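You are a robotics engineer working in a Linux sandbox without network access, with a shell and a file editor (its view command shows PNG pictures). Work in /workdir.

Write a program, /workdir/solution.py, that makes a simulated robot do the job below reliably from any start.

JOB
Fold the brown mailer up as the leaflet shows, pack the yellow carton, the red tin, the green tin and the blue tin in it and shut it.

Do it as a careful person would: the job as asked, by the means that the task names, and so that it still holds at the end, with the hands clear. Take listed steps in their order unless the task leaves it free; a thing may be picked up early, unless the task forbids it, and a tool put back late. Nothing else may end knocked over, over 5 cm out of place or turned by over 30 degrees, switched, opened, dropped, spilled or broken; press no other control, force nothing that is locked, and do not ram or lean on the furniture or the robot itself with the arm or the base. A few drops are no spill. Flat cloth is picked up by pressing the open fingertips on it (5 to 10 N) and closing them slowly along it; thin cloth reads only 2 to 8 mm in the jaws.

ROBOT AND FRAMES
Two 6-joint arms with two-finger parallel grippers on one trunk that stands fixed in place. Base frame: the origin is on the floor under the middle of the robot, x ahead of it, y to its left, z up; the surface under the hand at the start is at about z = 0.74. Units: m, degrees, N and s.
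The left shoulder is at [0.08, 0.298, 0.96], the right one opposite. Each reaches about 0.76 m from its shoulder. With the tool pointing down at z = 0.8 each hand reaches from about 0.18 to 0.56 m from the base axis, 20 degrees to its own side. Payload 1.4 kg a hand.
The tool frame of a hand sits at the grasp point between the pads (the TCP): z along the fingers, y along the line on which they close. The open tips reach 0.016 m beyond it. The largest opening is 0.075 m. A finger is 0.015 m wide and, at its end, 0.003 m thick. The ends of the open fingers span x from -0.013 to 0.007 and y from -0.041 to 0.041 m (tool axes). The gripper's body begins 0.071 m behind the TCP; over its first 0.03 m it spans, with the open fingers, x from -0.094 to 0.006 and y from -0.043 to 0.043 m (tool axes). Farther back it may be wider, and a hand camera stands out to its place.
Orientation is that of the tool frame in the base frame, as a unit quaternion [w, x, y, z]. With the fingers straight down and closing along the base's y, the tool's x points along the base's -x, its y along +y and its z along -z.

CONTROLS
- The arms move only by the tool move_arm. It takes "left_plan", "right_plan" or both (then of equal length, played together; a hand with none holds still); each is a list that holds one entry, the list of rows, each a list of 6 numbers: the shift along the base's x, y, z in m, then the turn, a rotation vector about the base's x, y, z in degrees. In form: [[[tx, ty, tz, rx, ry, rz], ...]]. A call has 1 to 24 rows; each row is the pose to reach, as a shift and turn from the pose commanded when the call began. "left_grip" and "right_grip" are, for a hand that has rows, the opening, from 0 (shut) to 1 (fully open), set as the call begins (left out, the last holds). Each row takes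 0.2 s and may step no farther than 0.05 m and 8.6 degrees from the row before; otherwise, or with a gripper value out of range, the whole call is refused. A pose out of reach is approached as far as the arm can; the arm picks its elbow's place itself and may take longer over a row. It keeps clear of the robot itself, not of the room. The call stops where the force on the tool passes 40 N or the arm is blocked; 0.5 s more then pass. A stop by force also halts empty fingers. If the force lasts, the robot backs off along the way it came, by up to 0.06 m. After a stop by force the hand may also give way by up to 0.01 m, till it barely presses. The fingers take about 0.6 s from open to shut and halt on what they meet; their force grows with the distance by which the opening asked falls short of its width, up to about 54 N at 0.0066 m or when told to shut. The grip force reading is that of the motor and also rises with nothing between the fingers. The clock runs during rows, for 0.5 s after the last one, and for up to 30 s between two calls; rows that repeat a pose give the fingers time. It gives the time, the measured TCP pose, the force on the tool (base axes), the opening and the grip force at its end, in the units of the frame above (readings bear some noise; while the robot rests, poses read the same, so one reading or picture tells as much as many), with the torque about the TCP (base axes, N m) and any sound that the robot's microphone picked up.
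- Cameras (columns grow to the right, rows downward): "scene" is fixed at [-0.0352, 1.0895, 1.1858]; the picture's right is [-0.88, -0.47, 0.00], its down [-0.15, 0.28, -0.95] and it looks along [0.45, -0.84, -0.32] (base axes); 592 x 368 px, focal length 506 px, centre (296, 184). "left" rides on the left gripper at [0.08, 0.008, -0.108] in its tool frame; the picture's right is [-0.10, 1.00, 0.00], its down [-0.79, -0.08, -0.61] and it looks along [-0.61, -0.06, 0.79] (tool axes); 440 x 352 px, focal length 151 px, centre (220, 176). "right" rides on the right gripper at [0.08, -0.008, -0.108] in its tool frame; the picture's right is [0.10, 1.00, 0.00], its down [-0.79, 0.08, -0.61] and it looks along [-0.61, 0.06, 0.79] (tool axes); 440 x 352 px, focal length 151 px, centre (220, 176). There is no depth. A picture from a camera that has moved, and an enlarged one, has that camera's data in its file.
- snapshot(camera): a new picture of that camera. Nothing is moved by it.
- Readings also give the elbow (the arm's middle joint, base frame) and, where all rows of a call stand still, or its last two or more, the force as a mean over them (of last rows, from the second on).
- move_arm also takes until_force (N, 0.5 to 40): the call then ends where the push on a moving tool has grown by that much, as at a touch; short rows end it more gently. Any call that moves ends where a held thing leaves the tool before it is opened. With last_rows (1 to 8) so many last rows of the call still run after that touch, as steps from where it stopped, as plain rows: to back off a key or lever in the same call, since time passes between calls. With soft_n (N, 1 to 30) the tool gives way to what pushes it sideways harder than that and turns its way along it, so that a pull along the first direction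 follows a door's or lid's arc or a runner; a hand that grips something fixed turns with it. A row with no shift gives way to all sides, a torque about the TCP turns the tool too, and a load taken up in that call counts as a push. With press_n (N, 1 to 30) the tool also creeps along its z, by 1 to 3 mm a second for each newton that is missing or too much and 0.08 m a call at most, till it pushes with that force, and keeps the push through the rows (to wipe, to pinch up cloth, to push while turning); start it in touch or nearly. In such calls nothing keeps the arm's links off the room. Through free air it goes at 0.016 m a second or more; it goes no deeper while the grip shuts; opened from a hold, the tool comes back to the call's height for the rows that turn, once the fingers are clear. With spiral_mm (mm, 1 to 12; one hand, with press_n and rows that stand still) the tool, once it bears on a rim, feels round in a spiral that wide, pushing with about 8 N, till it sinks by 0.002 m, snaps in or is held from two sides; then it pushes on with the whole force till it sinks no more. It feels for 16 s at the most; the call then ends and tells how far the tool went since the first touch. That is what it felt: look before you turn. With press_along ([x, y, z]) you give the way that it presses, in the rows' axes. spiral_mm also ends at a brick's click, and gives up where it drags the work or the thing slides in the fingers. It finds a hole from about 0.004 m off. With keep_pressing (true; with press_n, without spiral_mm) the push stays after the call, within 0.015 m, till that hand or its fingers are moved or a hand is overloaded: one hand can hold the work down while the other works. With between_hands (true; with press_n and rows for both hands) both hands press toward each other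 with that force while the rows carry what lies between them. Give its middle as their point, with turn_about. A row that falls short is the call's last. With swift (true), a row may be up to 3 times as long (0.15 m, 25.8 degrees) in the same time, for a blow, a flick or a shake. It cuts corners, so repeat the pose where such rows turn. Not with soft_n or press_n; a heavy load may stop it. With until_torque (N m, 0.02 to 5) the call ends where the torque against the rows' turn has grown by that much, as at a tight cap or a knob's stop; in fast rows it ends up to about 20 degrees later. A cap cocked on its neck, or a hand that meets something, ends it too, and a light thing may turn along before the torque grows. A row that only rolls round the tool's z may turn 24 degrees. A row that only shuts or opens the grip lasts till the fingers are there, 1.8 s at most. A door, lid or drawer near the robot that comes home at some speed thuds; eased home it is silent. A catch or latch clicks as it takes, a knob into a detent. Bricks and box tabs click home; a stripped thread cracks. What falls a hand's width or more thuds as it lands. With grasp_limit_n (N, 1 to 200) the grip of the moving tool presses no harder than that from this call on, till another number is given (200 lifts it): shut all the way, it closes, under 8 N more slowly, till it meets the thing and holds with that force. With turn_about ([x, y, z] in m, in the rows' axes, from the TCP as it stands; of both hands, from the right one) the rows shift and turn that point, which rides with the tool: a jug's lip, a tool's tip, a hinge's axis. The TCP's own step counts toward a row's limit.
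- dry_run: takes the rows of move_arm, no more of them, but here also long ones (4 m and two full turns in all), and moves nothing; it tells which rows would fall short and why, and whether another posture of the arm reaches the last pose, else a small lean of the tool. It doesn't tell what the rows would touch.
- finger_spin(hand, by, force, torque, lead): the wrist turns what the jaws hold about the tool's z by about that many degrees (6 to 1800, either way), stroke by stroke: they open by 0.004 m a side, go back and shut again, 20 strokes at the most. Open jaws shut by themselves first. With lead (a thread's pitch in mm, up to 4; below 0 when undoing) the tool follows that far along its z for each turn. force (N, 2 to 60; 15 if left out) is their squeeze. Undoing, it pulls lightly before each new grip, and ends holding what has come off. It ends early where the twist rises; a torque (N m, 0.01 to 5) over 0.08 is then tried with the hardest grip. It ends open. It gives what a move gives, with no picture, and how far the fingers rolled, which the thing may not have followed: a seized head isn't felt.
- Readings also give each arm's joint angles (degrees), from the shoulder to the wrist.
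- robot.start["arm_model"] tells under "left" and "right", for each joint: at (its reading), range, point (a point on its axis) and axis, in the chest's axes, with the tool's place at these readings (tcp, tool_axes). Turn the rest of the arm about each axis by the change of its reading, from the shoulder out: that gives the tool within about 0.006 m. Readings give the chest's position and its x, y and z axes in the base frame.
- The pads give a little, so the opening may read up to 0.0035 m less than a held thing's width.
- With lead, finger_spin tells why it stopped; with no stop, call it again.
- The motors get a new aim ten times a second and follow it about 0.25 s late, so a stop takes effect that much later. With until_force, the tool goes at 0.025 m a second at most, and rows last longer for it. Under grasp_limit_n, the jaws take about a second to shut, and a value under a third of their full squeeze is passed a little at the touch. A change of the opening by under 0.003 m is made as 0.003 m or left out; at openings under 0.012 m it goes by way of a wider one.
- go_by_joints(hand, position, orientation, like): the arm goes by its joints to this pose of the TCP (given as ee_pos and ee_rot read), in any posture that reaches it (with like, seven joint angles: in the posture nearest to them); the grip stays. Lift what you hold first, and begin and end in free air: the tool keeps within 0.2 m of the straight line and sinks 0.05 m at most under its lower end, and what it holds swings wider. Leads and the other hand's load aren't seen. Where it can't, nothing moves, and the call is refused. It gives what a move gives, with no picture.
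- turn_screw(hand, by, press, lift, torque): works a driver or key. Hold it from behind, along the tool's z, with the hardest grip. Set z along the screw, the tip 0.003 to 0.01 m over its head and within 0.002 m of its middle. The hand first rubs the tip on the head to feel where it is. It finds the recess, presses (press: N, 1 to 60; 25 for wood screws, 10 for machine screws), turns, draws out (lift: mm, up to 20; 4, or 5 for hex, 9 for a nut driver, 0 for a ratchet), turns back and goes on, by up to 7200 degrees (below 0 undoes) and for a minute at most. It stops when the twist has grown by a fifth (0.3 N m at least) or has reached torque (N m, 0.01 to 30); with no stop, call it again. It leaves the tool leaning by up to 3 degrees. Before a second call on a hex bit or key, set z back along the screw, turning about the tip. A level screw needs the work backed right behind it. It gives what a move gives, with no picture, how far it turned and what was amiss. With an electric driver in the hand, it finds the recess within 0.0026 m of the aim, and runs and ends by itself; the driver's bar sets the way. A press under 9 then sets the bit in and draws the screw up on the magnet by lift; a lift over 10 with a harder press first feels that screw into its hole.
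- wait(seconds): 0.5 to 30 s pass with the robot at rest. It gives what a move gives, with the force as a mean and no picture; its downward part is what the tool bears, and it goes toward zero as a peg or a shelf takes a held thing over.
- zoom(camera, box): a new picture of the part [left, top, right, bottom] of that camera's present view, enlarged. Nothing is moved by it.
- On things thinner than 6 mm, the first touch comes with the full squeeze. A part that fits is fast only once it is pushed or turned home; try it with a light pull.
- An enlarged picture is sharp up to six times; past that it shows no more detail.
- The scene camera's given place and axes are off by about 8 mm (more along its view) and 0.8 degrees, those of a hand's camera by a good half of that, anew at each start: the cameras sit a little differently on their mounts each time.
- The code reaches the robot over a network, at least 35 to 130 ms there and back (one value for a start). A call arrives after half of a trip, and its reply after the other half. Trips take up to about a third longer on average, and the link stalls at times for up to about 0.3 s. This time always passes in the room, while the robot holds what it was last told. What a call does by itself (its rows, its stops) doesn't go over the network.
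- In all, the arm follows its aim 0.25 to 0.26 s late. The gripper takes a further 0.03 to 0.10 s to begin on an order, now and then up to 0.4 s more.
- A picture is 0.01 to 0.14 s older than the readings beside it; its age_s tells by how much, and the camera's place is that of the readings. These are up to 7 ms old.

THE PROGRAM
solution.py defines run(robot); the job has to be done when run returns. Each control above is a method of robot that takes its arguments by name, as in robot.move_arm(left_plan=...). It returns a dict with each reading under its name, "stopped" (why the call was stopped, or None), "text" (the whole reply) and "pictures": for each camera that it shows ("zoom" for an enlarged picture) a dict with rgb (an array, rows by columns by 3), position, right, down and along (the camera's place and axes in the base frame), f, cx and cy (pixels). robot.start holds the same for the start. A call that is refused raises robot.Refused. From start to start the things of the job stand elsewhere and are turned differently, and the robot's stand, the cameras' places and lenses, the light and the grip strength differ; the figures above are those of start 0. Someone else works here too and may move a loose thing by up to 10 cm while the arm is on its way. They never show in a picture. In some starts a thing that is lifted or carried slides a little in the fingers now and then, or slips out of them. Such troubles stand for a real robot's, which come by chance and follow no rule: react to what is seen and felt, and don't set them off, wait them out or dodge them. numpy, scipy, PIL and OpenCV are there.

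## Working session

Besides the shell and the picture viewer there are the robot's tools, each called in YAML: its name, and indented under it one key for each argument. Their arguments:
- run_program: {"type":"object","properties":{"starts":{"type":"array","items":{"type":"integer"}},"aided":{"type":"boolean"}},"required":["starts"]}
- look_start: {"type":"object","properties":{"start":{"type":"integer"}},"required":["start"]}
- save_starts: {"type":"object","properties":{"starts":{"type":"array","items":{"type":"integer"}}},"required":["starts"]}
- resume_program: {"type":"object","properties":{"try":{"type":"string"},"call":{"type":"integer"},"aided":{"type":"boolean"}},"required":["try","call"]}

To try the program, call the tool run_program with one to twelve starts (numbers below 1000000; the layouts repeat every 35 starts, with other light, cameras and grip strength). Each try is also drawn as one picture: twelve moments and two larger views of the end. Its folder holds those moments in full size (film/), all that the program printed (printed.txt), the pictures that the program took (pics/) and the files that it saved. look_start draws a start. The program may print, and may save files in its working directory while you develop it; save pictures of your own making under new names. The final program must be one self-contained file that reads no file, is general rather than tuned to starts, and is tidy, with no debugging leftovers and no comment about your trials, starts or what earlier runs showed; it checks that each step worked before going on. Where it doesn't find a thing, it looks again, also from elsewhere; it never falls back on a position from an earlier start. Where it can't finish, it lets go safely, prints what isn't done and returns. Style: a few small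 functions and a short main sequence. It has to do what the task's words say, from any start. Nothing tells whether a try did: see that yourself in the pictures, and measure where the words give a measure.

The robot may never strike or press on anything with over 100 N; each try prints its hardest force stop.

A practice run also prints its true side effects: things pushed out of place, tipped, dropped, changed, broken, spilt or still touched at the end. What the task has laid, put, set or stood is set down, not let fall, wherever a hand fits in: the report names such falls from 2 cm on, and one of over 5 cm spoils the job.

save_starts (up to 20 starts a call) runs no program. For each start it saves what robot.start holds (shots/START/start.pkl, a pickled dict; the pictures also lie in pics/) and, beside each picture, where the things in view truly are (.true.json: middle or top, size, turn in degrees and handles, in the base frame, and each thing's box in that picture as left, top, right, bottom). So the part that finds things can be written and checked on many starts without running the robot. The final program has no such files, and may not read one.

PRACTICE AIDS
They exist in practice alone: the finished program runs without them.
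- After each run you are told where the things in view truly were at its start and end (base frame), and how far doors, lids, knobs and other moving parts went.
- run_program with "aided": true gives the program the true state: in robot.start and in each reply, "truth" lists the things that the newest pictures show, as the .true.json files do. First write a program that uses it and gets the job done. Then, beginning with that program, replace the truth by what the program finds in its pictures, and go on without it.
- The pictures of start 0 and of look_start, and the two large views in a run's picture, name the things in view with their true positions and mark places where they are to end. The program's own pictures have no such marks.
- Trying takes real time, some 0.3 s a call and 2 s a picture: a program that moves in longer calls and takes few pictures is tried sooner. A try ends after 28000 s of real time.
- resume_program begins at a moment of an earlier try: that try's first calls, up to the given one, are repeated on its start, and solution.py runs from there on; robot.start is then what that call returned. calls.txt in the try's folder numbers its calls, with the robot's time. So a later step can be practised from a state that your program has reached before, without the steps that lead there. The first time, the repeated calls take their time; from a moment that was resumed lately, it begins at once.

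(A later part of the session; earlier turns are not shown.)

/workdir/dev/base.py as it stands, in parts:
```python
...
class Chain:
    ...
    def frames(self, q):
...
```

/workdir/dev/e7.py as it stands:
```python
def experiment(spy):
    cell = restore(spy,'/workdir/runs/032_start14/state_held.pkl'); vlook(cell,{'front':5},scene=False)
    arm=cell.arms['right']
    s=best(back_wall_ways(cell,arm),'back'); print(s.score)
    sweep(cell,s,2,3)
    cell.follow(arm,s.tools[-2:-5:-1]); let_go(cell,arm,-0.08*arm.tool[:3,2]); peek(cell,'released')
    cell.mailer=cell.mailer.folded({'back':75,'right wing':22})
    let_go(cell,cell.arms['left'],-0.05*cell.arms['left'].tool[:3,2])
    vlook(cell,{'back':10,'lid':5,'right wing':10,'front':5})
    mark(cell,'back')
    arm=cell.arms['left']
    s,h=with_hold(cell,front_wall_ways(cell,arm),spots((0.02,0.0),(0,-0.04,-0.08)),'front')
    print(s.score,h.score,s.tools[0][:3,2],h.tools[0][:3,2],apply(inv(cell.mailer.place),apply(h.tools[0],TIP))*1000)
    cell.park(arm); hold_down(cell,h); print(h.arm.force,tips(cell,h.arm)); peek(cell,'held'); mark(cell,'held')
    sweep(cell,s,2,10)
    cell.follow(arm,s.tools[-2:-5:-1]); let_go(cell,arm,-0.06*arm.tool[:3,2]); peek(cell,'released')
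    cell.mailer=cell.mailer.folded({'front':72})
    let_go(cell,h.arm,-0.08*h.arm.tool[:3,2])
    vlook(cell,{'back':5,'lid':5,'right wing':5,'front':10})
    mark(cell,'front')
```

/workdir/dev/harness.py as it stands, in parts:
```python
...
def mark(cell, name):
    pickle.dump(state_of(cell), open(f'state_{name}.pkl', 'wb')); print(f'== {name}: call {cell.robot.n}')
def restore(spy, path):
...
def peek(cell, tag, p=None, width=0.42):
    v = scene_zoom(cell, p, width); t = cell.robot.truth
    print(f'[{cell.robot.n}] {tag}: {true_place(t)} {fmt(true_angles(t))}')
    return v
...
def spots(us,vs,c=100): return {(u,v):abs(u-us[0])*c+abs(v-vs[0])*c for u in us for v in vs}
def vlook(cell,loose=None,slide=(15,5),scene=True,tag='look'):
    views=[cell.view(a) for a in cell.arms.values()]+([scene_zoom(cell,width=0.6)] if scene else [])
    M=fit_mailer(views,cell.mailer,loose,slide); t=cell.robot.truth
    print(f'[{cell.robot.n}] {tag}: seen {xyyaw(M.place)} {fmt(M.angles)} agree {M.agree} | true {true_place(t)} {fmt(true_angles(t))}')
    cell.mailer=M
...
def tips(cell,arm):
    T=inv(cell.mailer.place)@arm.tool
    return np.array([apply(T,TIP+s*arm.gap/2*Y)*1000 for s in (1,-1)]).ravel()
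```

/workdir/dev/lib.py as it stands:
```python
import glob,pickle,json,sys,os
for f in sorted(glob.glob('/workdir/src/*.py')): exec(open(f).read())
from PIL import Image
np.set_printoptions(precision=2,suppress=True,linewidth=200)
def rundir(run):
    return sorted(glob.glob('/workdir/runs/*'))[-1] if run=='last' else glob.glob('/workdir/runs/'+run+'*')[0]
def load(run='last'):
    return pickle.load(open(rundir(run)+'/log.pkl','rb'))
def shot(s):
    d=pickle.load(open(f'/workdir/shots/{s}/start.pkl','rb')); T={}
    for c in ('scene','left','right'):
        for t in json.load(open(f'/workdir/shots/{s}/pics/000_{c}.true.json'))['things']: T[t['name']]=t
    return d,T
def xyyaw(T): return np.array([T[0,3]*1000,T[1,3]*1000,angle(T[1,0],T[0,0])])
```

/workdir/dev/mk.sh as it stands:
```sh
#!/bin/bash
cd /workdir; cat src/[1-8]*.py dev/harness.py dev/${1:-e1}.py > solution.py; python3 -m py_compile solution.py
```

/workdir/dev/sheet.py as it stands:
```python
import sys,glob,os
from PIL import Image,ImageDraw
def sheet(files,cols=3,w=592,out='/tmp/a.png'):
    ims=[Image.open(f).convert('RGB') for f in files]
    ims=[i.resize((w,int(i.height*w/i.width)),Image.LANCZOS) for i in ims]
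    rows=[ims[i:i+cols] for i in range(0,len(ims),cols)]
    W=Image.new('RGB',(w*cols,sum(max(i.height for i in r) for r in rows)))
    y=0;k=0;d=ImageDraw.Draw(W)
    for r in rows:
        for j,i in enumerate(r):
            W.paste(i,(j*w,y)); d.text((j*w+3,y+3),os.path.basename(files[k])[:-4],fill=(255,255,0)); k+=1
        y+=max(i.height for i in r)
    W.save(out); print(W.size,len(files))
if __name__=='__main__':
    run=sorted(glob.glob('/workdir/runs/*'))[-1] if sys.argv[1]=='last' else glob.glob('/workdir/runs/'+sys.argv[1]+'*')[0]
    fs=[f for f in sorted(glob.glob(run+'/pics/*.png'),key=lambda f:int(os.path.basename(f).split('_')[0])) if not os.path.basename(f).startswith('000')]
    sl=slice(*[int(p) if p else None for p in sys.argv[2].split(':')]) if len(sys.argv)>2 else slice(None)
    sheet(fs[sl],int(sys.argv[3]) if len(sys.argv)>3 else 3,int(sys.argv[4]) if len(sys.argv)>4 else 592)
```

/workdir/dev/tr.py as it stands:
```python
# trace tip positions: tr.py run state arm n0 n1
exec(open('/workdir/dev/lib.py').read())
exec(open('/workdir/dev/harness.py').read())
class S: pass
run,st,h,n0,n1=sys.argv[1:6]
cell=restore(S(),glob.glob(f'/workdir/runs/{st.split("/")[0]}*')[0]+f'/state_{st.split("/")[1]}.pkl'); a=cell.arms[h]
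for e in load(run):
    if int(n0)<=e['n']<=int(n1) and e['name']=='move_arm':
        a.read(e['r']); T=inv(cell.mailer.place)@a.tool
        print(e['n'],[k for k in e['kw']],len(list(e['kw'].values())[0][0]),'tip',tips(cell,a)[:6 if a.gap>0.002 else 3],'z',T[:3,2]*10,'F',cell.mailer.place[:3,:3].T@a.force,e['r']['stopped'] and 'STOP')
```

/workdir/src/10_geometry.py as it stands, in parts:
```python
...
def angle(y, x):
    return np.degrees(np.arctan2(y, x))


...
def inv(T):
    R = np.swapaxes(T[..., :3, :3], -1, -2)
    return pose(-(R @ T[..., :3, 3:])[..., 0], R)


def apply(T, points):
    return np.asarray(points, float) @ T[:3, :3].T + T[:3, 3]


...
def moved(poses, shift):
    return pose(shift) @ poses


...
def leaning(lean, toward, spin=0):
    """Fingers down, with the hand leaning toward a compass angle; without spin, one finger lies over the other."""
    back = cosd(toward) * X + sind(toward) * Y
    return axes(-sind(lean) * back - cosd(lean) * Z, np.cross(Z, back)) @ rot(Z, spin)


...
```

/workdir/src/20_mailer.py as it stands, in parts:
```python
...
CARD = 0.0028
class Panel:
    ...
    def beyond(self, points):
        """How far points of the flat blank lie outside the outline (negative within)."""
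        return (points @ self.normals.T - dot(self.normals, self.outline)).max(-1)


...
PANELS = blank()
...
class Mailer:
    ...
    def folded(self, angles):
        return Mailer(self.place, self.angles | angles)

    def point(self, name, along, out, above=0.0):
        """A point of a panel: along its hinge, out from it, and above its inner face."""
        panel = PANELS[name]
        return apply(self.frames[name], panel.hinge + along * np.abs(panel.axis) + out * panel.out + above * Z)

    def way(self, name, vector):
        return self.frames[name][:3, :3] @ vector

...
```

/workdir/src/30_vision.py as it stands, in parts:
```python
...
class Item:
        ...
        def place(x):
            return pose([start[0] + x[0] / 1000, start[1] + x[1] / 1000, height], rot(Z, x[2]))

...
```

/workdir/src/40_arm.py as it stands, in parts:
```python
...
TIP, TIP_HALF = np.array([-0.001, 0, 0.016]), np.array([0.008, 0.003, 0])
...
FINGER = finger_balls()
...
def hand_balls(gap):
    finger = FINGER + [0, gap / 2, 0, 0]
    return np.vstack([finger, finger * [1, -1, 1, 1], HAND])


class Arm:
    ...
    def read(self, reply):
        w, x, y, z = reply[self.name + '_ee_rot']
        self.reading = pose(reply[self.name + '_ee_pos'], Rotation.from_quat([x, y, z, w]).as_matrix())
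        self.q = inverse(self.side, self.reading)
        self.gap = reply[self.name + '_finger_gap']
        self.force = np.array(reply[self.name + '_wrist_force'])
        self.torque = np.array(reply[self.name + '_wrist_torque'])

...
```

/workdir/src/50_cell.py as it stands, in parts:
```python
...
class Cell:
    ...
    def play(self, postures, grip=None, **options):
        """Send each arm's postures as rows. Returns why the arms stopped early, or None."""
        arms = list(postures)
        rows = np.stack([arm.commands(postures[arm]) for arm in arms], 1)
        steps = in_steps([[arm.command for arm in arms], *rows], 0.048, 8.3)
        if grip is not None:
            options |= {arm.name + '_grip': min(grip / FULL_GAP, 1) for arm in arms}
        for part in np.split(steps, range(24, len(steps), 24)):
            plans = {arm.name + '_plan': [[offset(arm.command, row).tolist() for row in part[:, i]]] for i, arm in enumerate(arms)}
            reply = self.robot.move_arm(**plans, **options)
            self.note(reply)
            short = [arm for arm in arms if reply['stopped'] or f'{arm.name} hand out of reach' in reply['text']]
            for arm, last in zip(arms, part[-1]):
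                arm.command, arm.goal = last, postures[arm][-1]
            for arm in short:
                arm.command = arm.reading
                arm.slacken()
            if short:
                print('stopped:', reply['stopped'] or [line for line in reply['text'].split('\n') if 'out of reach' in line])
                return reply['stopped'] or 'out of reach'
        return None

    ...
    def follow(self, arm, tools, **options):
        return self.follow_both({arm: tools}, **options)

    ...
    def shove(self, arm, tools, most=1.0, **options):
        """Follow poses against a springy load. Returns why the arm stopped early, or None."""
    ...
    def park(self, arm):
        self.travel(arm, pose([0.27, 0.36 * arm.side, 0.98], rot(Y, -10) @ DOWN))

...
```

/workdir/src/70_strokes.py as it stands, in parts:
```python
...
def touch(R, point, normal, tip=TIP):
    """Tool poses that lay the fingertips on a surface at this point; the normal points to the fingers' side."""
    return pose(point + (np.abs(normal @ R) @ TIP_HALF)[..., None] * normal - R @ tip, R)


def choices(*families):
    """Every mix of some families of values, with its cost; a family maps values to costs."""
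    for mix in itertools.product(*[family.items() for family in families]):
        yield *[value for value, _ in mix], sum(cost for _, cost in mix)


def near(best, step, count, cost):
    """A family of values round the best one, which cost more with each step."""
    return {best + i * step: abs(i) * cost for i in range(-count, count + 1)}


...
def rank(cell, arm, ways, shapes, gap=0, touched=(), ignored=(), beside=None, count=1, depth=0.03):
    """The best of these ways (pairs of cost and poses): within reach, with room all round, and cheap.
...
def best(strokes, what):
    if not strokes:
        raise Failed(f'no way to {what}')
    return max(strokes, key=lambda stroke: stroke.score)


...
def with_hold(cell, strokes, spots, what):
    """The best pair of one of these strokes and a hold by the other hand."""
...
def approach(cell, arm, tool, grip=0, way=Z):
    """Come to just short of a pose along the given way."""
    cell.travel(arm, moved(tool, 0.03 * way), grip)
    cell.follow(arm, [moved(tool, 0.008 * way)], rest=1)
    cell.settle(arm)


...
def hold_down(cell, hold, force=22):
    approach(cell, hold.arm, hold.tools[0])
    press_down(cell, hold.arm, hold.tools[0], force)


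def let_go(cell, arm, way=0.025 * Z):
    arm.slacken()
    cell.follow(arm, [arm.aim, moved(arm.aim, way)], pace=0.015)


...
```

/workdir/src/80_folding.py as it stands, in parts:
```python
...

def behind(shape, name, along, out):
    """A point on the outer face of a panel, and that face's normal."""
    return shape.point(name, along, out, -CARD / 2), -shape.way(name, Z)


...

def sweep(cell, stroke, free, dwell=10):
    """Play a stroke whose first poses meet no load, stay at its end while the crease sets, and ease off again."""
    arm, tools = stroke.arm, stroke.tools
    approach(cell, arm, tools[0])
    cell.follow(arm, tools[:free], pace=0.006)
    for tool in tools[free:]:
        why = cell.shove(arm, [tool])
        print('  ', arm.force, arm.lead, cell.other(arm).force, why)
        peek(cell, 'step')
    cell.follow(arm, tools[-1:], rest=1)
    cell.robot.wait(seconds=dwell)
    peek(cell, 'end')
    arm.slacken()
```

View /tmp/a.png

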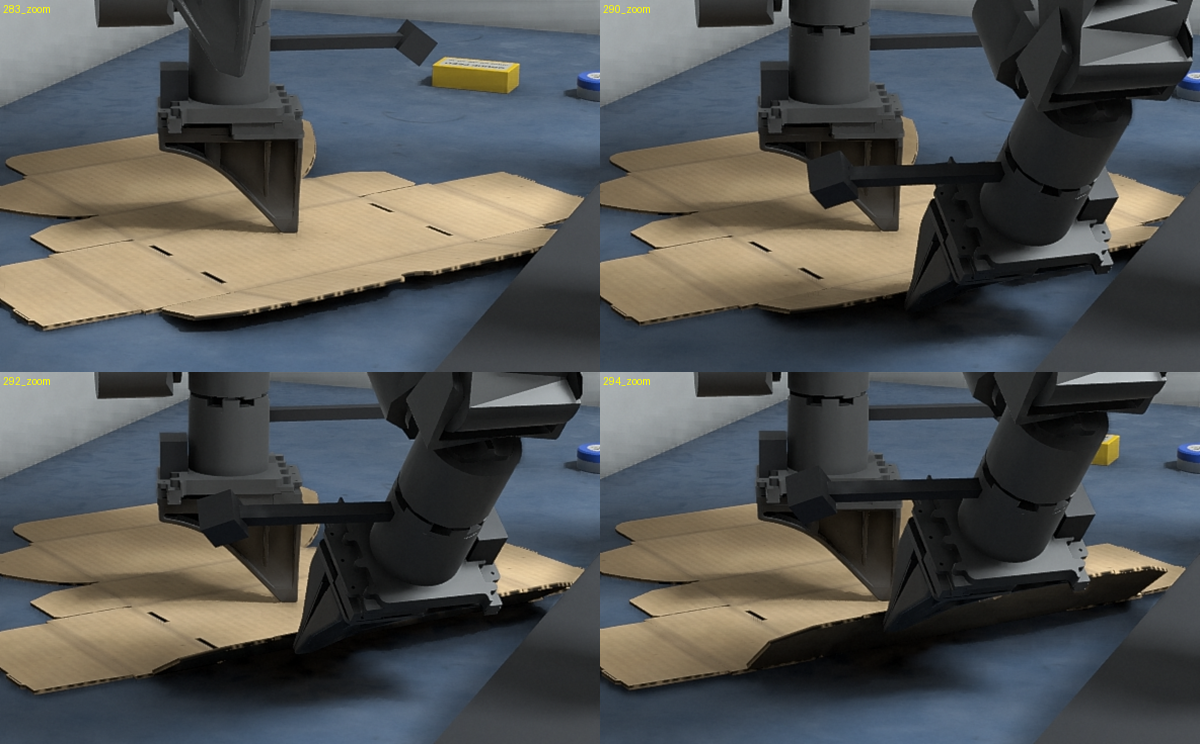

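```bash
cd /workdir && python3 - <<'E'
p='src/50_cell.py'; s=open(p).read()
s=s.replace("short = [arm for arm in arms if reply['stopped']","short = [arm for arm in self.arms.values() if reply['stopped']")
open(p,'w').write(s)
p='src/80_folding.py'; s=open(p).read()
a=s.index("def behind("); b=s.index("def sweep(")
s=s[:a]+'''def lay_on(shape, name, turn, along, out):
    """The pose in which the shut fingers touch a panel's outer face, with their tips as near as may be to this point."""
    normal = -shape.way(name, Z)
    tool = touch(shape.place[:3, :3] @ turn, shape.point(name, along, out, -CARD / 2), normal)
    balls = hand_balls(0)[:2 * len(FINGER)]
    local = apply(inv(shape.frames[name]) @ tool, balls[:, :3])
    return moved(tool, normal * (local[:, 2] + balls[:, 3])[PANELS[name].beyond(local) < 0.001].max(initial=0))


def skim(mailer, turn, u, v):
    """The pose with the fingertips just clear of the table at this place."""
    return touch(mailer.place[:3, :3] @ turn, apply(mailer.place, [u, v, 0.003]), Z)


def back_wall_ways(cell, arm):
    """Ways to slip the shut fingers under a wing from the side, and to carry the lid's root up and over."""
    mailer, side = cell.mailer, arm.side
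    bends = [0, 0, 0, 12, 25, 45, 65, 85, 105, 120, 135]
    shapes = [mailer.folded({'back': bend}) for bend in bends]
    ways = []
    for lean, turned, last, cost in choices(near(55, 5, 1, 2), near(0, 12, 2, 1.5), near(50, 12, 1, 1)):
        turns = [leaning(np.interp(bend, (85, 135), (lean, last)), side * (90 + turned * max(1 - bend / 85, 0)), 90 - 90 * side)
                 for bend in bends]
        ways.append((cost, [skim(mailer, turns[0], 0.195, side * v) for v in (0.156, 0.12, 0.082)]
                     + [lay_on(shape, 'lid', turn, side * 0.074, out / 1000)
                        for shape, turn, out in zip(shapes[3:], turns[3:], (60, 48, 34, 22, 16, 14, 14, 14))]))
    return rank(cell, arm, ways, shapes, touched=['lid', 'back'], ignored=[arm.name + ' wing', arm.name + ' back ear'], count=3)


def front_wall_ways(cell, arm):
    """Ways to slip the shut fingers under the front wall's edge, and to carry it up and over."""
    mailer, rest = cell.mailer, cell.mailer.angles['front']
    bends = [rest, rest, *np.linspace(rest + 10, 138, 8)]
    shapes = [mailer.folded({'front': bend}) for bend in bends]
    edge = apply(inv(mailer.place), mailer.point('front', 0, 0.0646))[0]
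    ways = []
    for along, lean, turned, spin, cost in choices(near(arm.side * 0.045, 0.03, 1, 1), near(52, 6, 2, 2.5), near(0, 12, 3, 1.5),
                                                   {0: 0, 180: 0}):
        turns = [leaning(np.interp(bend, (60, 138), (lean, 35)), 180 + turned, spin) for bend in bends]
        ways.append((cost, [skim(mailer, turns[0], edge + u, along) for u in (-0.008, min(rest / 2500, 0.012))]
                     + [lay_on(shape, 'front', turn, along, 0.0646 - min(bend / 2000, 0.018))
                        for shape, turn, bend in zip(shapes[2:], turns[2:], bends[2:])]))
    return rank(cell, arm, ways, shapes, touched=['front'], depth=0.075, count=3)


'''+s[b:]
open(p,'w').write(s)
E
sed -i 's/sweep(cell,s,2,3)/sweep(cell,s,3,3)/' dev/e7.py; dev/mk.sh e7
```

```text
(no output)
```

resume_program:
  try: "032_start14"
  call: 198
  aided: true

```text
start 14: the program ran to its end; ended at 459 s after 74 calls; force stops 0; side effects: none; picture: runs/034_start14/film.png
truly, at the start (base frame, m): brown mailer middle [0.372, 0.043, 0.741], turned -92.0 degrees; yellow carton middle [0.529, -0.175, 0.751], turned -54.0 degrees; brown mailer inside top [0.376, 0.043, 0.743], turned -92.0 degrees; red tin middle [0.313, 0.359, 0.75], turned 120.0 degrees; green tin middle [0.526, 0.245, 0.75], turned -123.0 degrees; blue tin middle [0.27, -0.25, 0.75], turned -76.0 degrees; brown mailer right front ear middle [0.272, -0.082, 0.741], turned to -0.0 degrees (shut 90.0, open 0.0); brown mailer right outer wall middle [0.367, -0.093, 0.741], turned to 0.0 degrees (shut 90.0, open 0.0); brown mailer front wall middle [0.276, 0.047, 0.741], turned to 0.0 degrees (shut 90.0, open 0.0); brown mailer right wall top middle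 [0.365, -0.129, 0.741], turned to 0.0 degrees (shut 90.0, open 0.0); brown mailer right inner wall middle [0.364, -0.164, 0.741], turned to 0.0 degrees (shut 90.0, open 0.0); brown mailer left front ear middle [0.282, 0.175, 0.741], turned to -0.0 degrees (shut 90.0, open 0.0); brown mailer left outer wall middle [0.378, 0.179, 0.741], turned to 0.0 degrees (shut 90.0, open 0.0); brown mailer left wall top middle [0.379, 0.215, 0.741], turned to 0.0 degrees (shut 90.0, open 0.0); brown mailer right back ear middle [0.462, -0.089, 0.741], turned to 0.0 degrees (shut 90.0, open 0.0); brown mailer left inner wall middle [0.381, 0.25, 0.741], turned to 0.0 degrees (shut 90.0, open 0.0)
truly, at the end (base frame, m): brown mailer middle [0.419, -0.069, 0.742], turned -122.0 degrees; yellow carton middle [0.427, -0.598, 0.751], turned 0.0 degrees; brown mailer inside top [0.423, -0.071, 0.743], turned -122.0 degrees; red tin middle [0.313, 0.359, 0.75], turned 120.0 degrees; green tin middle [0.422, 0.448, 0.75], turned 90.0 degrees; blue tin middle [0.305, -0.603, 0.75], turned 32.0 degrees; brown mailer front wall middle [0.357, -0.03, 0.772], turned to 73.6 degrees (shut 90.0, open 0.0); brown mailer left front ear middle [0.426, 0.079, 0.771], turned to 0.3 degrees (shut 90.0, open 0.0); brown mailer back wall middle [0.501, -0.12, 0.742], turned to 0.0 degrees (shut 90.0, open 0.0); brown mailer right front ear middle [0.29, -0.14, 0.771], turned to 0.0 degrees (shut 90.0, open 0.0); brown mailer right outer wall middle [0.347, -0.185, 0.742], turned to 0.5 degrees (shut 90.0, open 0.0); brown mailer right back ear middle [0.432, -0.229, 0.742], turned to 0.2 degrees (shut 90.0, open 0.0); brown mailer right wall top middle [0.328, -0.215, 0.742], turned to 0.0 degrees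 (shut 90.0, open 0.0); brown mailer left outer wall middle [0.491, 0.046, 0.742], turned to 0.1 degrees (shut 90.0, open 0.0); brown mailer left wall top middle [0.51, 0.077, 0.742], turned to 0.3 degrees (shut 90.0, open 0.0); brown mailer left back ear middle [0.568, -0.01, 0.742], turned to 0.6 degrees (shut 90.0, open 0.0)
truly, parts that move: brown mailer right front ear turns from 90 (shut) to 0 (open) degrees: -0 at the start, -0 to -0 on the way, 0 at the end; brown mailer right outer wall turns from 90 (shut) to 0 (open) degrees: 0 at the start, 0 to 1.3 on the way, 0.5 at the end; brown mailer front wall turns from 90 (shut) to 0 (open) degrees: 0 at the start, 0 to 125 on the way, 73.6 at the end; brown mailer right wall top turns from 90 (shut) to 0 (open) degrees: 0 at the start, 0 to 0.3 on the way, 0 at the end; brown mailer right inner wall turns from 90 (shut) to 0 (open) degrees: 0 at the start, 0 to 0 on the way, -0 at the end; brown mailer left front ear turns from 90 (shut) to 0 (open) degrees: -0 at the start, -0 to 0.3 on the way, 0.3 at the end; brown mailer left outer wall turns from 90 (shut) to 0 (open) degrees: 0 at the start, 0 to 2.4 on the way, 0.1 at the end; brown mailer left wall top turns from 90 (shut) to 0 (open) degrees: 0 at the start, 0 to 0.5 on the way, 0.3 at the end
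-1.9  1.2] [-1.6  4.8 21.5] None
[208] step: [407. -66. -30. 744.   2.] RW=48 front=11 lid=3 back=10
   [ 5.2 -6.7 -4.2] [ 0.6 -0.4  0.5  0.3 -3.6  1.7] [-2.7  9.2 25.7] None
[210] step: [408. -65. -29. 753.  10.] RW=44 front=11 LO=2 back=12 lid=3
   [ 0.3  0.  -3.4] [ 0.3 -0.2  0.5 -0.7 -0.3  0.4] [ 0.6  2.7 17.3] None
[212] step: [411. -65. -28. 741.   0.] front=12 RW=23
   [ 4.3 -1.4 -4.1] [ 0.1 -0.   0.5 -1.3  0.3  0.3] [ 1.4  2.2 17.6] None
[214] step: [411. -65. -28. 741.   0.] front=12 RW=23
   [ 3.2 -0.6 -2.7] [-0.  -0.2  0.4 -0.7  0.1  0.1] [ 0.4  2.7 17.1] None
[216] step: [411. -65. -28. 741.   0.] front=12
   [ 2.9  0.2 -2.8] [ 0.  -0.4  0.1 -0.1  0.5  0.3] [ 0.2  2.5 17.4] None
[218] step: [411. -65. -28. 741.   0.] front=12
   [ 2.  -0.2  1.2] [ 0.1 -0.1  0.2 -0.2  0.4  0.1] [ 0.1  3.  17.2] None
[220] step: [411. -65. -28. 741.   0.] front=12
[223] end: [411. -66. -28. 741.   0.] front=12
[226] released: [411. -66. -28. 741.   0.] front=12
[230] look: seen [405.9 -66.4 -28.1] front=10 back=67 RW=22 agree 230 | true [410. -65. -28. 742.   0.] front=12
== back: call 230
-0.6778174124911907 9.0 [ 0.4 -0.5 -0.8] [ 0.3  0.  -1. ] [20.   0.   4.9]
[-1.5 -2.  27.2] [14.4 -9.4 -0.2 14.4 -9.4 -0.2]
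[240] held: [410. -65. -28. 741.   0.] front=12
== held: call 240
   [-9.   4.1  2.3] [-0.   0.2 -0.4 -1.7  0.2 -0.6] [-0.9 -1.2 26.4] None
[248] step: [410. -65. -28. 741.   0.] front=10
   [-8.2  4.  -2.7] [-0.1 -0.2 -0.2 -4.5  0.7 -1.1] [-0.1 -0.7 28.3] None
[250] step: [411. -65. -28. 741.   0.] front=11
   [-6.9  7.2 -3.5] [-0.1 -0.4 -0.6 -4.5 -0.1 -1.5] [ 0.3 -0.6 26.5] None
[252] step: [416. -67. -30. 741.   0.] front=30
   [-5.4  4.4 -4. ] [ 0.1 -0.3 -0.5 -4.5 -0.9 -1.3] [-0.9 -1.  27. ] None
[254] step: [420. -69. -32. 741.   0.] front=48
   [-5.5  4.3  2.2] [ 0.2 -0.  -0.6 -4.4 -1.2 -1.6] [-0.2 -0.8 27.8] None
[256] step: [420. -69. -32. 741.   0.] front=68
   [-5.9  4.8  1.1] [ 0.1  0.  -0.3 -4.1 -1.  -1.3] [-0.1 -2.1 25.7] None
[258] step: [420. -69. -32. 741.   0.] front=88
   [-6.3  5.9  1.8] [ 0.1  0.3 -0.4 -2.6 -0.4 -0.7] [-0.6 -0.6 26.5] None
[260] step: [420. -69. -32. 741.   0.] front=106
   [-7.   5.1  3.8] [-0.   0.3 -0.5 -1.5 -0.  -0.4] [ 0.  -1.1 26. ] None
[262] step: [420. -69. -32. 741.   0.] front=124
[265] end: [420. -69. -32. 741.   0.] front=125
[268] released: [420. -69. -32. 741.   0.] front=74
[272] look: seen [414.5 -69.7 -32.1] front=73 back=66 RW=22 agree 472 | true [419. -69. -32. 742.   0.] front=74
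== front: call 272
```

```bash
cd /workdir && head -12 runs/034_start14/printed.txt; python3 dev/tr.py 034 032/held right 199 214; ls runs/034_start14/film | head -30; python3 dev/sheet.py 034 2:5 3 500
```

```text
[200] look: seen [389.  -65.2 -35.9] front=12 RW=13 agree 478 | true [396. -65. -36. 741.   0.] front=11
2.31140746302717
   [ 3.7 -3.7 -4. ] [ 0.2 -0.1  0.1 -0.8 -0.7  0.8] [ 0.1  3.6 18.2] None
[206] step: [405. -66. -31. 741.   0.] RW=48 front=11 back=2
   [ 4.9 -4.3 -7. ] [ 0.3 -0.2  0.4 -0.9 -1.9  1.2] [-1.6  4.8 21.5] None
[208] step: [407. -66. -30. 744.   2.] RW=48 front=11 lid=3 back=10
   [ 5.2 -6.7 -4.2] [ 0.6 -0.4  0.5  0.3 -3.6  1.7] [-2.7  9.2 25.7] None
[210] step: [408. -65. -29. 753.  10.] RW=44 front=11 LO=2 back=12 lid=3
   [ 0.3  0.  -3.4] [ 0.3 -0.2  0.5 -0.7 -0.3  0.4] [ 0.6  2.7 17.3] None
[212] step: [411. -65. -28. 741.   0.] front=12 RW=23
   [ 4.3 -1.4 -4.1] [ 0.1 -0.   0.5 -1.3  0.3  0.3] [ 1.4  2.2 17.6] None
[214] step: [411. -65. -28. 741.   0.] front=12 RW=23
201 ['right_plan', 'right_grip'] 15 tip [ 199.9 -160.9   36.4] z [ 0.   8.1 -5.8] F [-1.4 -0.5  2.1] None
202 ['right_plan'] 4 tip [ 200.2 -161.    13.8] z [ 0.   8.1 -5.8] F [-3.5 -0.2  2.6] None
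203 ['right_plan'] 2 tip [ 199.9 -160.8   13.7] z [ 0.   8.2 -5.7] F [1.6 0.2 2.1] None
204 ['right_plan'] 16 tip [198.3 -89.1   4.3] z [-0.   8.2 -5.7] F [-2.8 -3.9  3.1] None
205 ['right_plan'] 2 tip [193.  -81.8   7.2] z [ 0.   8.2 -5.8] F [ 5.2 -0.8 -4. ] None
207 ['right_plan'] 4 tip [182.  -80.4  30. ] z [ 0.2  8.1 -5.9] F [ 6.5 -0.6 -7. ] None
209 ['right_plan'] 5 tip [157.6 -80.   57. ] z [ 0.3  8.1 -5.8] F [ 8.1 -2.4 -4.2] None
211 ['right_plan'] 5 tip [105.5 -75.8  81.7] z [-0.5  8.4 -5.5] F [ 0.2  0.2 -3.4] None
213 ['right_plan'] 5 tip [ 81.2 -78.2  82.1] z [-0.1  8.2 -5.7] F [ 4.3  1.4 -4.1] None
00_368s.png
01_368s.png
02_387s.png
03_387s.png
04_408s.png
05_408s.png
06_430s.png
07_430s.png
08_453s.png
09_453s.png
10_459s.png
11_459s.png
(1500, 400) 3
```

```bash
cd /workdir && python3 - <<'E'
p='src/80_folding.py'; s=open(p).read()
a=s.index("def back_wall_ways("); b=s.index("def front_wall_ways(")
s=s[:a]+'''def lid_lift_ways(cell, arm):
    """Ways to slip the shut fingers under a wing from the side, up to its root, and to lift the lid by it."""
    mailer, side = cell.mailer, arm.side
    shapes = [mailer.folded({'back': 0.85 * bend, 'lid': 0.25 * bend}) for bend in (0, 0, 0, 15, 30, 45, 58)]
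    ways = []
    for lean, turned, cost in choices(near(55, 5, 1, 2), near(0, 12, 2, 1.5)):
        turn = leaning(lean, side * (90 + turned), 90 - 90 * side)
        entry = [skim(mailer, turn, 0.195, side * v) for v in (0.156, 0.12, 0.088)]
        ways.append((cost, entry + [moved(entry[2], shape.point('lid', 0, 0.0664) - shapes[0].point('lid', 0, 0.0664))
                                    for shape in shapes[3:]]))
    return rank(cell, arm, ways, shapes, touched=['lid', 'back'], ignored=[arm.name + ' wing'], count=3)


def back_wall_ways(cell, arm):
    """Ways to bring the shut fingers under the lid's root from the side, and to carry it up and over."""
    mailer, side, rest = cell.mailer, arm.side, cell.mailer.angles['back']
    bends = [rest - 8, rest - 8, *np.linspace(rest + 10, 135, 7)]
    shapes = [mailer.folded({'back': bend}) for bend in bends]
    ways = []
    for lean, turned, last, cost in choices(near(55, 5, 1, 2), near(0, 12, 2, 1.5), near(50, 12, 1, 1)):
        turns = [leaning(np.interp(bend, (85, 135), (lean, last)), side * (90 + turned * max(1 - bend / 85, 0)), 90 - 90 * side)
                 for bend in bends]
        path = [lay_on(shape, 'lid', turn, side * 0.076, 0.018) for shape, turn in zip(shapes, turns)]
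        path[:2] = [skim(mailer, turns[0], 0.146, side * v) for v in (0.135, 0.076)]
        ways.append((cost, path))
    return rank(cell, arm, ways, shapes, touched=['lid', 'back'], ignored=[arm.name + ' wing', arm.name + ' back ear'], count=3)


'''+s[b:]
s=s.replace("def sweep(cell, stroke, free, dwell=10):","def sweep(cell, stroke, free, dwell=10, most=1):").replace("cell.shove(arm, [tool])","cell.shove(arm, [tool], most)")
open(p,'w').write(s)
E
cat > dev/e7.py <<'E'
def experiment(spy):
    cell = restore(spy,'/workdir/runs/032_start14/state_front.pkl')
    arm=cell.arms['right']
    s,h=with_hold(cell,lid_lift_ways(cell,arm),spots((0.02,0.0),(0,0.03,0.06)),'lid'); print(s.score,h.score)
    cell.park(arm); hold_down(cell,h); print(h.arm.force,tips(cell,h.arm)); vlook(cell,{'front':5},scene=False)
    s=best(lid_lift_ways(cell,arm),'lid')
    sweep(cell,s,3,3,0.5)
    cell.follow(arm,s.tools[[5,4,3]]); cell.follow(arm,[moved(s.tools[0],0.01*Z)]); let_go(cell,arm,-0.06*arm.tool[:3,2]); peek(cell,'released')
    let_go(cell,h.arm,-0.05*h.arm.tool[:3,2])
    cell.mailer=cell.mailer.folded({'back':20,'right wing':22})
    vlook(cell,{'back':10,'lid':5,'right wing':10,'front':5})
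    mark(cell,'lifted')
    s,h=with_hold(cell,back_wall_ways(cell,arm),spots((-0.02,-0.03),(0.04,0.06,0.08)),'back')
    print(s.score,h.score,h.tools[0][:3,2],apply(inv(cell.mailer.place),apply(h.tools[0],TIP))*1000)
    cell.park(arm); hold_down(cell,h); print(h.arm.force,tips(cell,h.arm)); vlook(cell,{'front':5,'back':5},scene=False)
    s=best(back_wall_ways(cell,arm),'back')
    sweep(cell,s,2,10)
    cell.follow(arm,s.tools[-2:-5:-1]); let_go(cell,arm,-0.08*arm.tool[:3,2]); peek(cell,'released')
    cell.mailer=cell.mailer.folded({'back':75,'right wing':22})
    let_go(cell,cell.arms['left'],-0.05*cell.arms['left'].tool[:3,2])
    vlook(cell,{'back':10,'lid':5,'right wing':10,'front':5})
    mark(cell,'back')
E
dev/mk.sh e7
```

```text
(no output)
```

resume_program:
  try: "032_start14"
  call: 188
  aided: true

```text
start 14: the program ran to its end; ended at 455 s after 71 calls; force stops 0; side effects: none; picture: runs/035_start14/film.png
truly, at the start (base frame, m): brown mailer middle [0.372, 0.043, 0.741], turned -92.0 degrees; yellow carton middle [0.529, -0.175, 0.751], turned -54.0 degrees; brown mailer inside top [0.376, 0.043, 0.743], turned -92.0 degrees; red tin middle [0.313, 0.359, 0.75], turned 120.0 degrees; green tin middle [0.526, 0.245, 0.75], turned -123.0 degrees; blue tin middle [0.27, -0.25, 0.75], turned -76.0 degrees; brown mailer right front ear middle [0.272, -0.082, 0.741], turned to -0.0 degrees (shut 90.0, open 0.0); brown mailer right outer wall middle [0.367, -0.093, 0.741], turned to 0.0 degrees (shut 90.0, open 0.0); brown mailer front wall middle [0.276, 0.047, 0.741], turned to 0.0 degrees (shut 90.0, open 0.0); brown mailer right wall top middle [0.365, -0.129, 0.741], turned to 0.0 degrees (shut 90.0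, open 0.0); brown mailer right inner wall middle [0.364, -0.164, 0.741], turned to 0.0 degrees (shut 90.0, open 0.0); brown mailer left front ear middle [0.282, 0.175, 0.741], turned to -0.0 degrees (shut 90.0, open 0.0); brown mailer left outer wall middle [0.378, 0.179, 0.741], turned to 0.0 degrees (shut 90.0, open 0.0); brown mailer left wall top middle [0.379, 0.215, 0.741], turned to 0.0 degrees (shut 90.0, open 0.0); brown mailer right back ear middle [0.462, -0.089, 0.741], turned to 0.0 degrees (shut 90.0, open 0.0); brown mailer left inner wall middle [0.381, 0.25, 0.741], turned to 0.0 degrees (shut 90.0, open 0.0)
truly, at the end (base frame, m): brown mailer middle [0.405, -0.053, 0.741], turned -117.0 degrees; yellow carton middle [0.427, -0.598, 0.751], turned 0.0 degrees; brown mailer inside top [0.408, -0.054, 0.743], turned -117.0 degrees; red tin middle [0.313, 0.359, 0.75], turned 120.0 degrees; green tin middle [0.422, 0.448, 0.75], turned 90.0 degrees; blue tin middle [0.305, -0.603, 0.75], turned 32.0 degrees; brown mailer right lid wing middle [0.427, -0.192, 0.869], turned to 28.1 degrees (shut 90.0, open 0.0); brown mailer left front ear middle [0.38, 0.105, 0.748], turned to 1.2 degrees (shut 90.0, open 0.0); brown mailer left outer wall middle [0.467, 0.068, 0.742], turned to 0.4 degrees (shut 90.0, open 0.0); brown mailer front wall middle [0.32, -0.009, 0.748], turned to 11.0 degrees (shut 90.0, open 0.0); brown mailer left wall top middle [0.483, 0.1, 0.742], turned to 0.5 degrees (shut 90.0, open 0.0); brown mailer right back ear middle [0.409, -0.2, 0.772], turned to -1.1 degrees (shut 90.0, open 0.0); brown mailer left back ear middle [0.527, 0.029, 0.772], turned to -1.1 degrees (shut 90.0, open 0.0); brown mailer left inner wall middle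 [0.499, 0.132, 0.743], turned to -0.0 degrees (shut 90.0, open 0.0); brown mailer right wall top middle [0.326, -0.206, 0.742], turned to 0.2 degrees (shut 90.0, open 0.0); brown mailer right outer wall middle [0.343, -0.174, 0.742], turned to 0.1 degrees (shut 90.0, open 0.0)
truly, parts that move: brown mailer right front ear turns from 90 (shut) to 0 (open) degrees: -0 at the start, -0 to -0 on the way, 0 at the end; brown mailer right outer wall turns from 90 (shut) to 0 (open) degrees: 0 at the start, 0 to 0.3 on the way, 0.1 at the end; brown mailer front wall turns from 90 (shut) to 0 (open) degrees: 0 at the start, 0 to 27.5 on the way, 11 at the end; brown mailer right wall top turns from 90 (shut) to 0 (open) degrees: 0 at the start, 0 to 0.5 on the way, 0.2 at the end; brown mailer right inner wall turns from 90 (shut) to 0 (open) degrees: 0 at the start, 0 to 0.1 on the way, 0 at the end; brown mailer left front ear turns from 90 (shut) to 0 (open) degrees: -0 at the start, -0 to 1.5 on the way, 1.2 at the end; brown mailer left outer wall turns from 90 (shut) to 0 (open) degrees: 0 at the start, 0 to 2.2 on the way, 0.4 at the end; brown mailer left wall top turns from 90 (shut) to 0 (open) degrees: 0 at the start, 0 to 0.6 on the way, 0.5 at the end
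  -58.4 -35.8] front=10 RW=13 agree 374 | true [393. -58. -36. 741.   0.] front=11
   [ 1.6 -3.2 -6.9] [ 0.1 -0.4  0.2 -1.1 -1.1  0.9] [-1.1 -1.2 24. ] None
[205] step: [394. -56. -34. 741.   0.] RW=51 back=10 lid=3 front=11
   [ 3.3 -4.  -6.3] [ 0.2 -0.4  0.  -1.4 -2.1  1.5] [-1.3 -1.3 22.2] None
[207] step: [394. -56. -33. 741.   0.] RW=48 back=24 lid=6 front=11
   [ 3.4 -5.8 -6.5] [ 0.3 -0.4  0.4 -1.3 -2.   1.5] [ 0.4  0.3 22.9] None
[209] step: [394. -55. -33. 741.   0.] RW=41 back=42 lid=7 front=11
   [ 2.5 -2.3 -4.9] [ 0.3 -0.2  0.4 -1.  -1.3  1. ] [-0.4 -0.7 23.2] None
[211] step: [394. -55. -33. 741.   0.] RW=29 back=57 lid=7 front=11
[214] end: [394. -55. -33. 741.   0.] RW=30 back=57 lid=7 front=11
[218] released: [394. -55. -33. 741.   0.] back=26 front=11 RW=25
[222] look: seen [390.4 -56.  -33.3] front=8 back=25 lid=2 RW=22 agree 365 | true [394. -55. -33. 742.   0.] back=26 RW=25 front=11
== lifted: call 222
4.311507560951699 -3.8421913251480824 [-0.  -0.8 -0.5] [-30.   40.    8.4]
[-2.5  5.9 20.7] [-34.8  38.5   1.6 -34.8  38.5   1.6]
[232] look: seen [389.1 -54.4 -33.1] front=12 back=25 lid=2 RW=22 agree 263 | true [394. -55. -33. 741.   0.] front=11 back=26
   [ 3.5 -2.1 -7.4] [ 0.1 -0.4  0.3 -0.9 -0.4  0.8] [-0.2  3.2 17. ] None
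[237] step: [400. -56. -30. 741.   0.] RW=49 front=11 back=33 lid=-2
   [ 4.4 -2.6 -6.7] [ 0.3 -0.2  0.2 -0.9 -2.2  1.6] [ 0.2  1.3 16.2] None
[239] step: [404. -55. -28. 742.   0.] RW=43 front=11 back=50
   [ 6.4 -6.  -9.1] [ 0.4 -0.3  0.1  0.2 -4.5  2.1] [-0.3  4.4 19.4] None
[241] step: [404. -55. -28. 744.   1.] RW=39 front=11 back=66 lid=-6
   [ 7.1 -9.9 -8.9] [ 0.4 -0.2  0.2  0.9 -4.5  2. ] [-3.   7.7 22.4] None
[243] step: [404. -55. -28. 746.   2.] RW=36 front=11 LO=2 back=84 lid=-18
   [ 2.  -2.3 -3.6] [ 0.3 -0.2  0.4  0.  -3.6  1.3] [-2.2  5.9 18.5] None
[245] step: [405. -53. -27. 741.   0.] RW=28 front=11 back=116 lid=-7
   [ 4.8 -1.6 -1.5] [ 0.2 -0.1  0.3  0.4 -0.5  0.3] [-1.   4.4 17.1] None
[247] step: [405. -53. -27. 741.   0.] RW=28 front=11 back=130 lid=-6
   [ 2.  -2.3  4.6] [ 0.2  0.1  0.6  1.1 -0.4 -0.1] [-1.   4.7 17.9] None
[249] step: [405. -53. -27. 741.   0.] RW=28 front=11 RBE=-4 lid=2 back=137 LBE=-4
[252] end: [405. -53. -27. 741.   0.] RW=28 front=11 RBE=-6 lid=3 back=138 LBE=-6
[255] released: [405. -53. -27. 741.   0.] RW=28 front=11 back=78
[259] look: seen [401.4 -54.2 -27.6] front=9 back=77 lid=-2 RW=30 agree 339 | true [405. -53. -27. 741.   0.] RW=28 front=11
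== back: call 259
```

```bash
cd /workdir && head -22 $(ls -d runs/* | tail -1)/printed.txt
```

```text
12.0 12.0
[-2.4  0.2 23.1] [16.8 -0.1 -1.2 16.8 -0.1 -1.2]
[197] look: seen [389.  -58.4 -35.8] front=10 RW=13 agree 374 | true [393. -58. -36. 741.   0.] front=11
   [ 1.6 -3.2 -6.9] [ 0.1 -0.4  0.2 -1.1 -1.1  0.9] [-1.1 -1.2 24. ] None
[205] step: [394. -56. -34. 741.   0.] RW=51 back=10 lid=3 front=11
   [ 3.3 -4.  -6.3] [ 0.2 -0.4  0.  -1.4 -2.1  1.5] [-1.3 -1.3 22.2] None
[207] step: [394. -56. -33. 741.   0.] RW=48 back=24 lid=6 front=11
   [ 3.4 -5.8 -6.5] [ 0.3 -0.4  0.4 -1.3 -2.   1.5] [ 0.4  0.3 22.9] None
[209] step: [394. -55. -33. 741.   0.] RW=41 back=42 lid=7 front=11
   [ 2.5 -2.3 -4.9] [ 0.3 -0.2  0.4 -1.  -1.3  1. ] [-0.4 -0.7 23.2] None
[211] step: [394. -55. -33. 741.   0.] RW=29 back=57 lid=7 front=11
[214] end: [394. -55. -33. 741.   0.] RW=30 back=57 lid=7 front=11
[218] released: [394. -55. -33. 741.   0.] back=26 front=11 RW=25
[222] look: seen [390.4 -56.  -33.3] front=8 back=25 lid=2 RW=22 agree 365 | true [394. -55. -33. 742.   0.] back=26 RW=25 front=11
== lifted: call 222
4.311507560951699 -3.8421913251480824 [-0.  -0.8 -0.5] [-30.   40.    8.4]
[-2.5  5.9 20.7] [-34.8  38.5   1.6 -34.8  38.5   1.6]
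[232] look: seen [389.1 -54.4 -33.1] front=12 back=25 lid=2 RW=22 agree 263 | true [394. -55. -33. 741.   0.] front=11 back=26
   [ 3.5 -2.1 -7.4] [ 0.1 -0.4  0.3 -0.9 -0.4  0.8] [-0.2  3.2 17. ] None
[237] step: [400. -56. -30. 741.   0.] RW=49 front=11 back=33 lid=-2
   [ 4.4 -2.6 -6.7] [ 0.3 -0.2  0.2 -0.9 -2.2  1.6] [ 0.2  1.3 16.2] None
[239] step: [404. -55. -28. 742.   0.] RW=43 front=11 back=50
```

```bash
cd /workdir && cat > dev/t.py <<'E'
exec(open('/workdir/dev/lib.py').read())
exec(open('/workdir/dev/harness.py').read())
class S: pass
cell=restore(S(),'/workdir/runs/035_start14/state_lifted.pkl')
def descr(T,M):
    T=inv(M.place)@T; z=-T[:3,2]
    return f'tip {apply(T,TIP)*1000} lean {np.degrees(np.arccos(z[2])):.0f} toward {angle(z[1],z[0]):.0f} x {T[:3,0]}'
arm=cell.arms['right']; side=-1
for rest in (26,36,46):
  for along in (0.076,0.082):
    M=cell.mailer.folded({'back':rest,'right wing':26})
    bends=np.linspace(rest,135,7); shapes=[M.folded({'back':b}) for b in bends]
    ways=[(0,[lay_on(s,'lid',leaning(l,side*t,sp),side*along,0.016) for s in shapes]) for l in (40,50,58) for t in range(20,131,15) for sp in range(0,360,30)]
    for st in rank(cell,arm,ways,shapes,touched=['lid','back','right wing'],count=3,depth=0.04): print(rest,along,round(st.score,1),descr(st.tools[0],M))
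E
time python3 dev/t.py
```

```text
36 0.076 1.7 tip [136.5 -76.   39.5] lean 58 toward -65 x [-0.6  0.2  0.7]
36 0.076 1.4 tip [135.4 -76.   40.9] lean 58 toward -50 x [-0.7  0.   0.7]
36 0.076 1.0 tip [138.  -76.   37.5] lean 58 toward -80 x [-0.6  0.4  0.7]
36 0.082 3.3 tip [134.8 -82.   41.6] lean 58 toward -50 x [-0.7  0.   0.7]
36 0.082 3.2 tip [135.7 -82.   40.5] lean 58 toward -65 x [-0.6  0.2  0.7]
36 0.082 2.5 tip [134.9 -82.   41.5] lean 58 toward -50 x [-0.3  0.4  0.8]
46 0.076 6.3 tip [126.8 -76.   53.3] lean 58 toward -50 x [-0.3  0.4  0.8]
46 0.076 6.1 tip [126.7 -76.   53.3] lean 58 toward -50 x [-0.7  0.   0.7]
46 0.076 4.6 tip [127.3 -76.   52.9] lean 58 toward -65 x [-0.6  0.2  0.7]
46 0.082 8.7 tip [126.7 -82.   53.3] lean 58 toward -50 x [-0.7  0.   0.7]
46 0.082 7.8 tip [126.8 -82.   53.3] lean 58 toward -50 x [-0.3  0.4  0.8]
46 0.082 6.8 tip [126.9 -82.   53.2] lean 58 toward -65 x [-0.6  0.2  0.7]
real	0m2.151s
user	0m2.247s
sys	0m0.064s
```

```bash
cd /workdir && python3 - <<'E'
p='src/80_folding.py'; s=open(p).read()
a=s.index("def back_wall_ways("); b=s.index("def front_wall_ways(")
s=s[:a]+'''def back_wall_ways(cell, arm):
    """Ways to bring the shut fingers behind the root of the half-raised lid from the side, and to carry it over."""
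    mailer, side, rest = cell.mailer, arm.side, cell.mailer.angles['back']
    shapes = [mailer.folded({'back': bend}) for bend in (rest, rest, *np.linspace(rest + 8, 134, 5))]
    ways = []
    for lean, toward, spin, cost in choices(near(52, 6, 1, 0), near(65, 15, 3, 0), near(0, 30, 6, 0)):
        path = [lay_on(shape, 'lid', leaning(lean, side * toward, spin), side * 0.078, 0.016) for shape in shapes]
        aside = [moved(path[0], mailer.way('lid', [0, side * v, -0.008])) for v in (0.05, 0)]
        ways.append((cost, aside + path[2:]))
    return rank(cell, arm, ways, shapes, touched=['lid', 'back', arm.name + ' wing'], count=3, depth=0.04)


'''+s[b:]
s=s.replace("for bend in (0, 0, 0, 15, 30, 45, 58)]","for bend in (0, 0, 0, 15, 35, 60, 88)]").replace("{'back': 0.85 * bend, 'lid': 0.25 * bend}","{'back': bend, 'lid': 0.15 * bend}")
s=s.replace("def sweep(cell, stroke, free, dwell=10, most=1):","def sweep(cell, stroke, free, dwell=10, most=1, way=Z):").replace("    approach(cell, arm, tools[0])\n    cell.follow(arm, tools[:free]","    approach(cell, arm, tools[0], way=way)\n    cell.follow(arm, tools[:free]")
open(p,'w').write(s)
E
cat > dev/e7.py <<'E'
def experiment(spy):
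    cell = restore(spy,'/workdir/runs/032_start14/state_front.pkl')
    arm=cell.arms['right']
    s,h=with_hold(cell,lid_lift_ways(cell,arm),spots((0.0,-0.015),(0.03,0.06)),'lid'); print(s.score,h.score)
    cell.park(arm); hold_down(cell,h); print(h.arm.force,tips(cell,h.arm)); vlook(cell,{'front':5},scene=False)
    s=best(lid_lift_ways(cell,arm),'lid')
    sweep(cell,s,3,5,0.5)
    cell.follow(arm,s.tools[[5,4]]); let_go(cell,arm,-0.08*arm.tool[:3,2]); peek(cell,'released')
    let_go(cell,h.arm,-0.05*h.arm.tool[:3,2])
    cell.mailer=cell.mailer.folded({'back':42,'right wing':25})
    vlook(cell,{'back':10,'lid':5,'right wing':10,'front':5})
    mark(cell,'lifted')
    s,h=with_hold(cell,back_wall_ways(cell,arm),spots((-0.02,-0.03,-0.04),(0.04,0.06,0.08)),'back')
    print(s.score,h.score,h.tools[0][:3,2],apply(inv(cell.mailer.place),apply(h.tools[0],TIP))*1000)
    hold_down(cell,h); print(h.arm.force,tips(cell,h.arm))
    sweep(cell,s,2,10,way=-s.tools[0][:3,2])
    cell.follow(arm,s.tools[-2:-5:-1]); let_go(cell,arm,-0.08*arm.tool[:3,2]); peek(cell,'released')
    cell.mailer=cell.mailer.folded({'back':75})
    let_go(cell,cell.arms['left'],-0.05*cell.arms['left'].tool[:3,2])
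    vlook(cell,{'back':10,'lid':5,'right wing':10,'front':5})
    mark(cell,'back')
    arm=cell.arms['left']
    s,h=with_hold(cell,front_wall_ways(cell,arm),spots((0.02,0.0),(0,-0.04,-0.08)),'front')
    print(s.score,h.score,s.tools[0][:3,2],h.tools[0][:3,2],apply(inv(cell.mailer.place),apply(h.tools[0],TIP))*1000)
    cell.park(arm); hold_down(cell,h); print(h.arm.force,tips(cell,h.arm)); peek(cell,'held'); mark(cell,'held')
    sweep(cell,s,2,20)
    cell.follow(arm,s.tools[-2:-6:-1]); let_go(cell,arm,-0.06*arm.tool[:3,2]); peek(cell,'released')
    cell.mailer=cell.mailer.folded({'front':72})
    let_go(cell,h.arm,-0.08*h.arm.tool[:3,2])
    vlook(cell,{'back':5,'lid':5,'right wing':5,'front':10})
    mark(cell,'front')
E
dev/mk.sh e7
```

```text
(no output)
```

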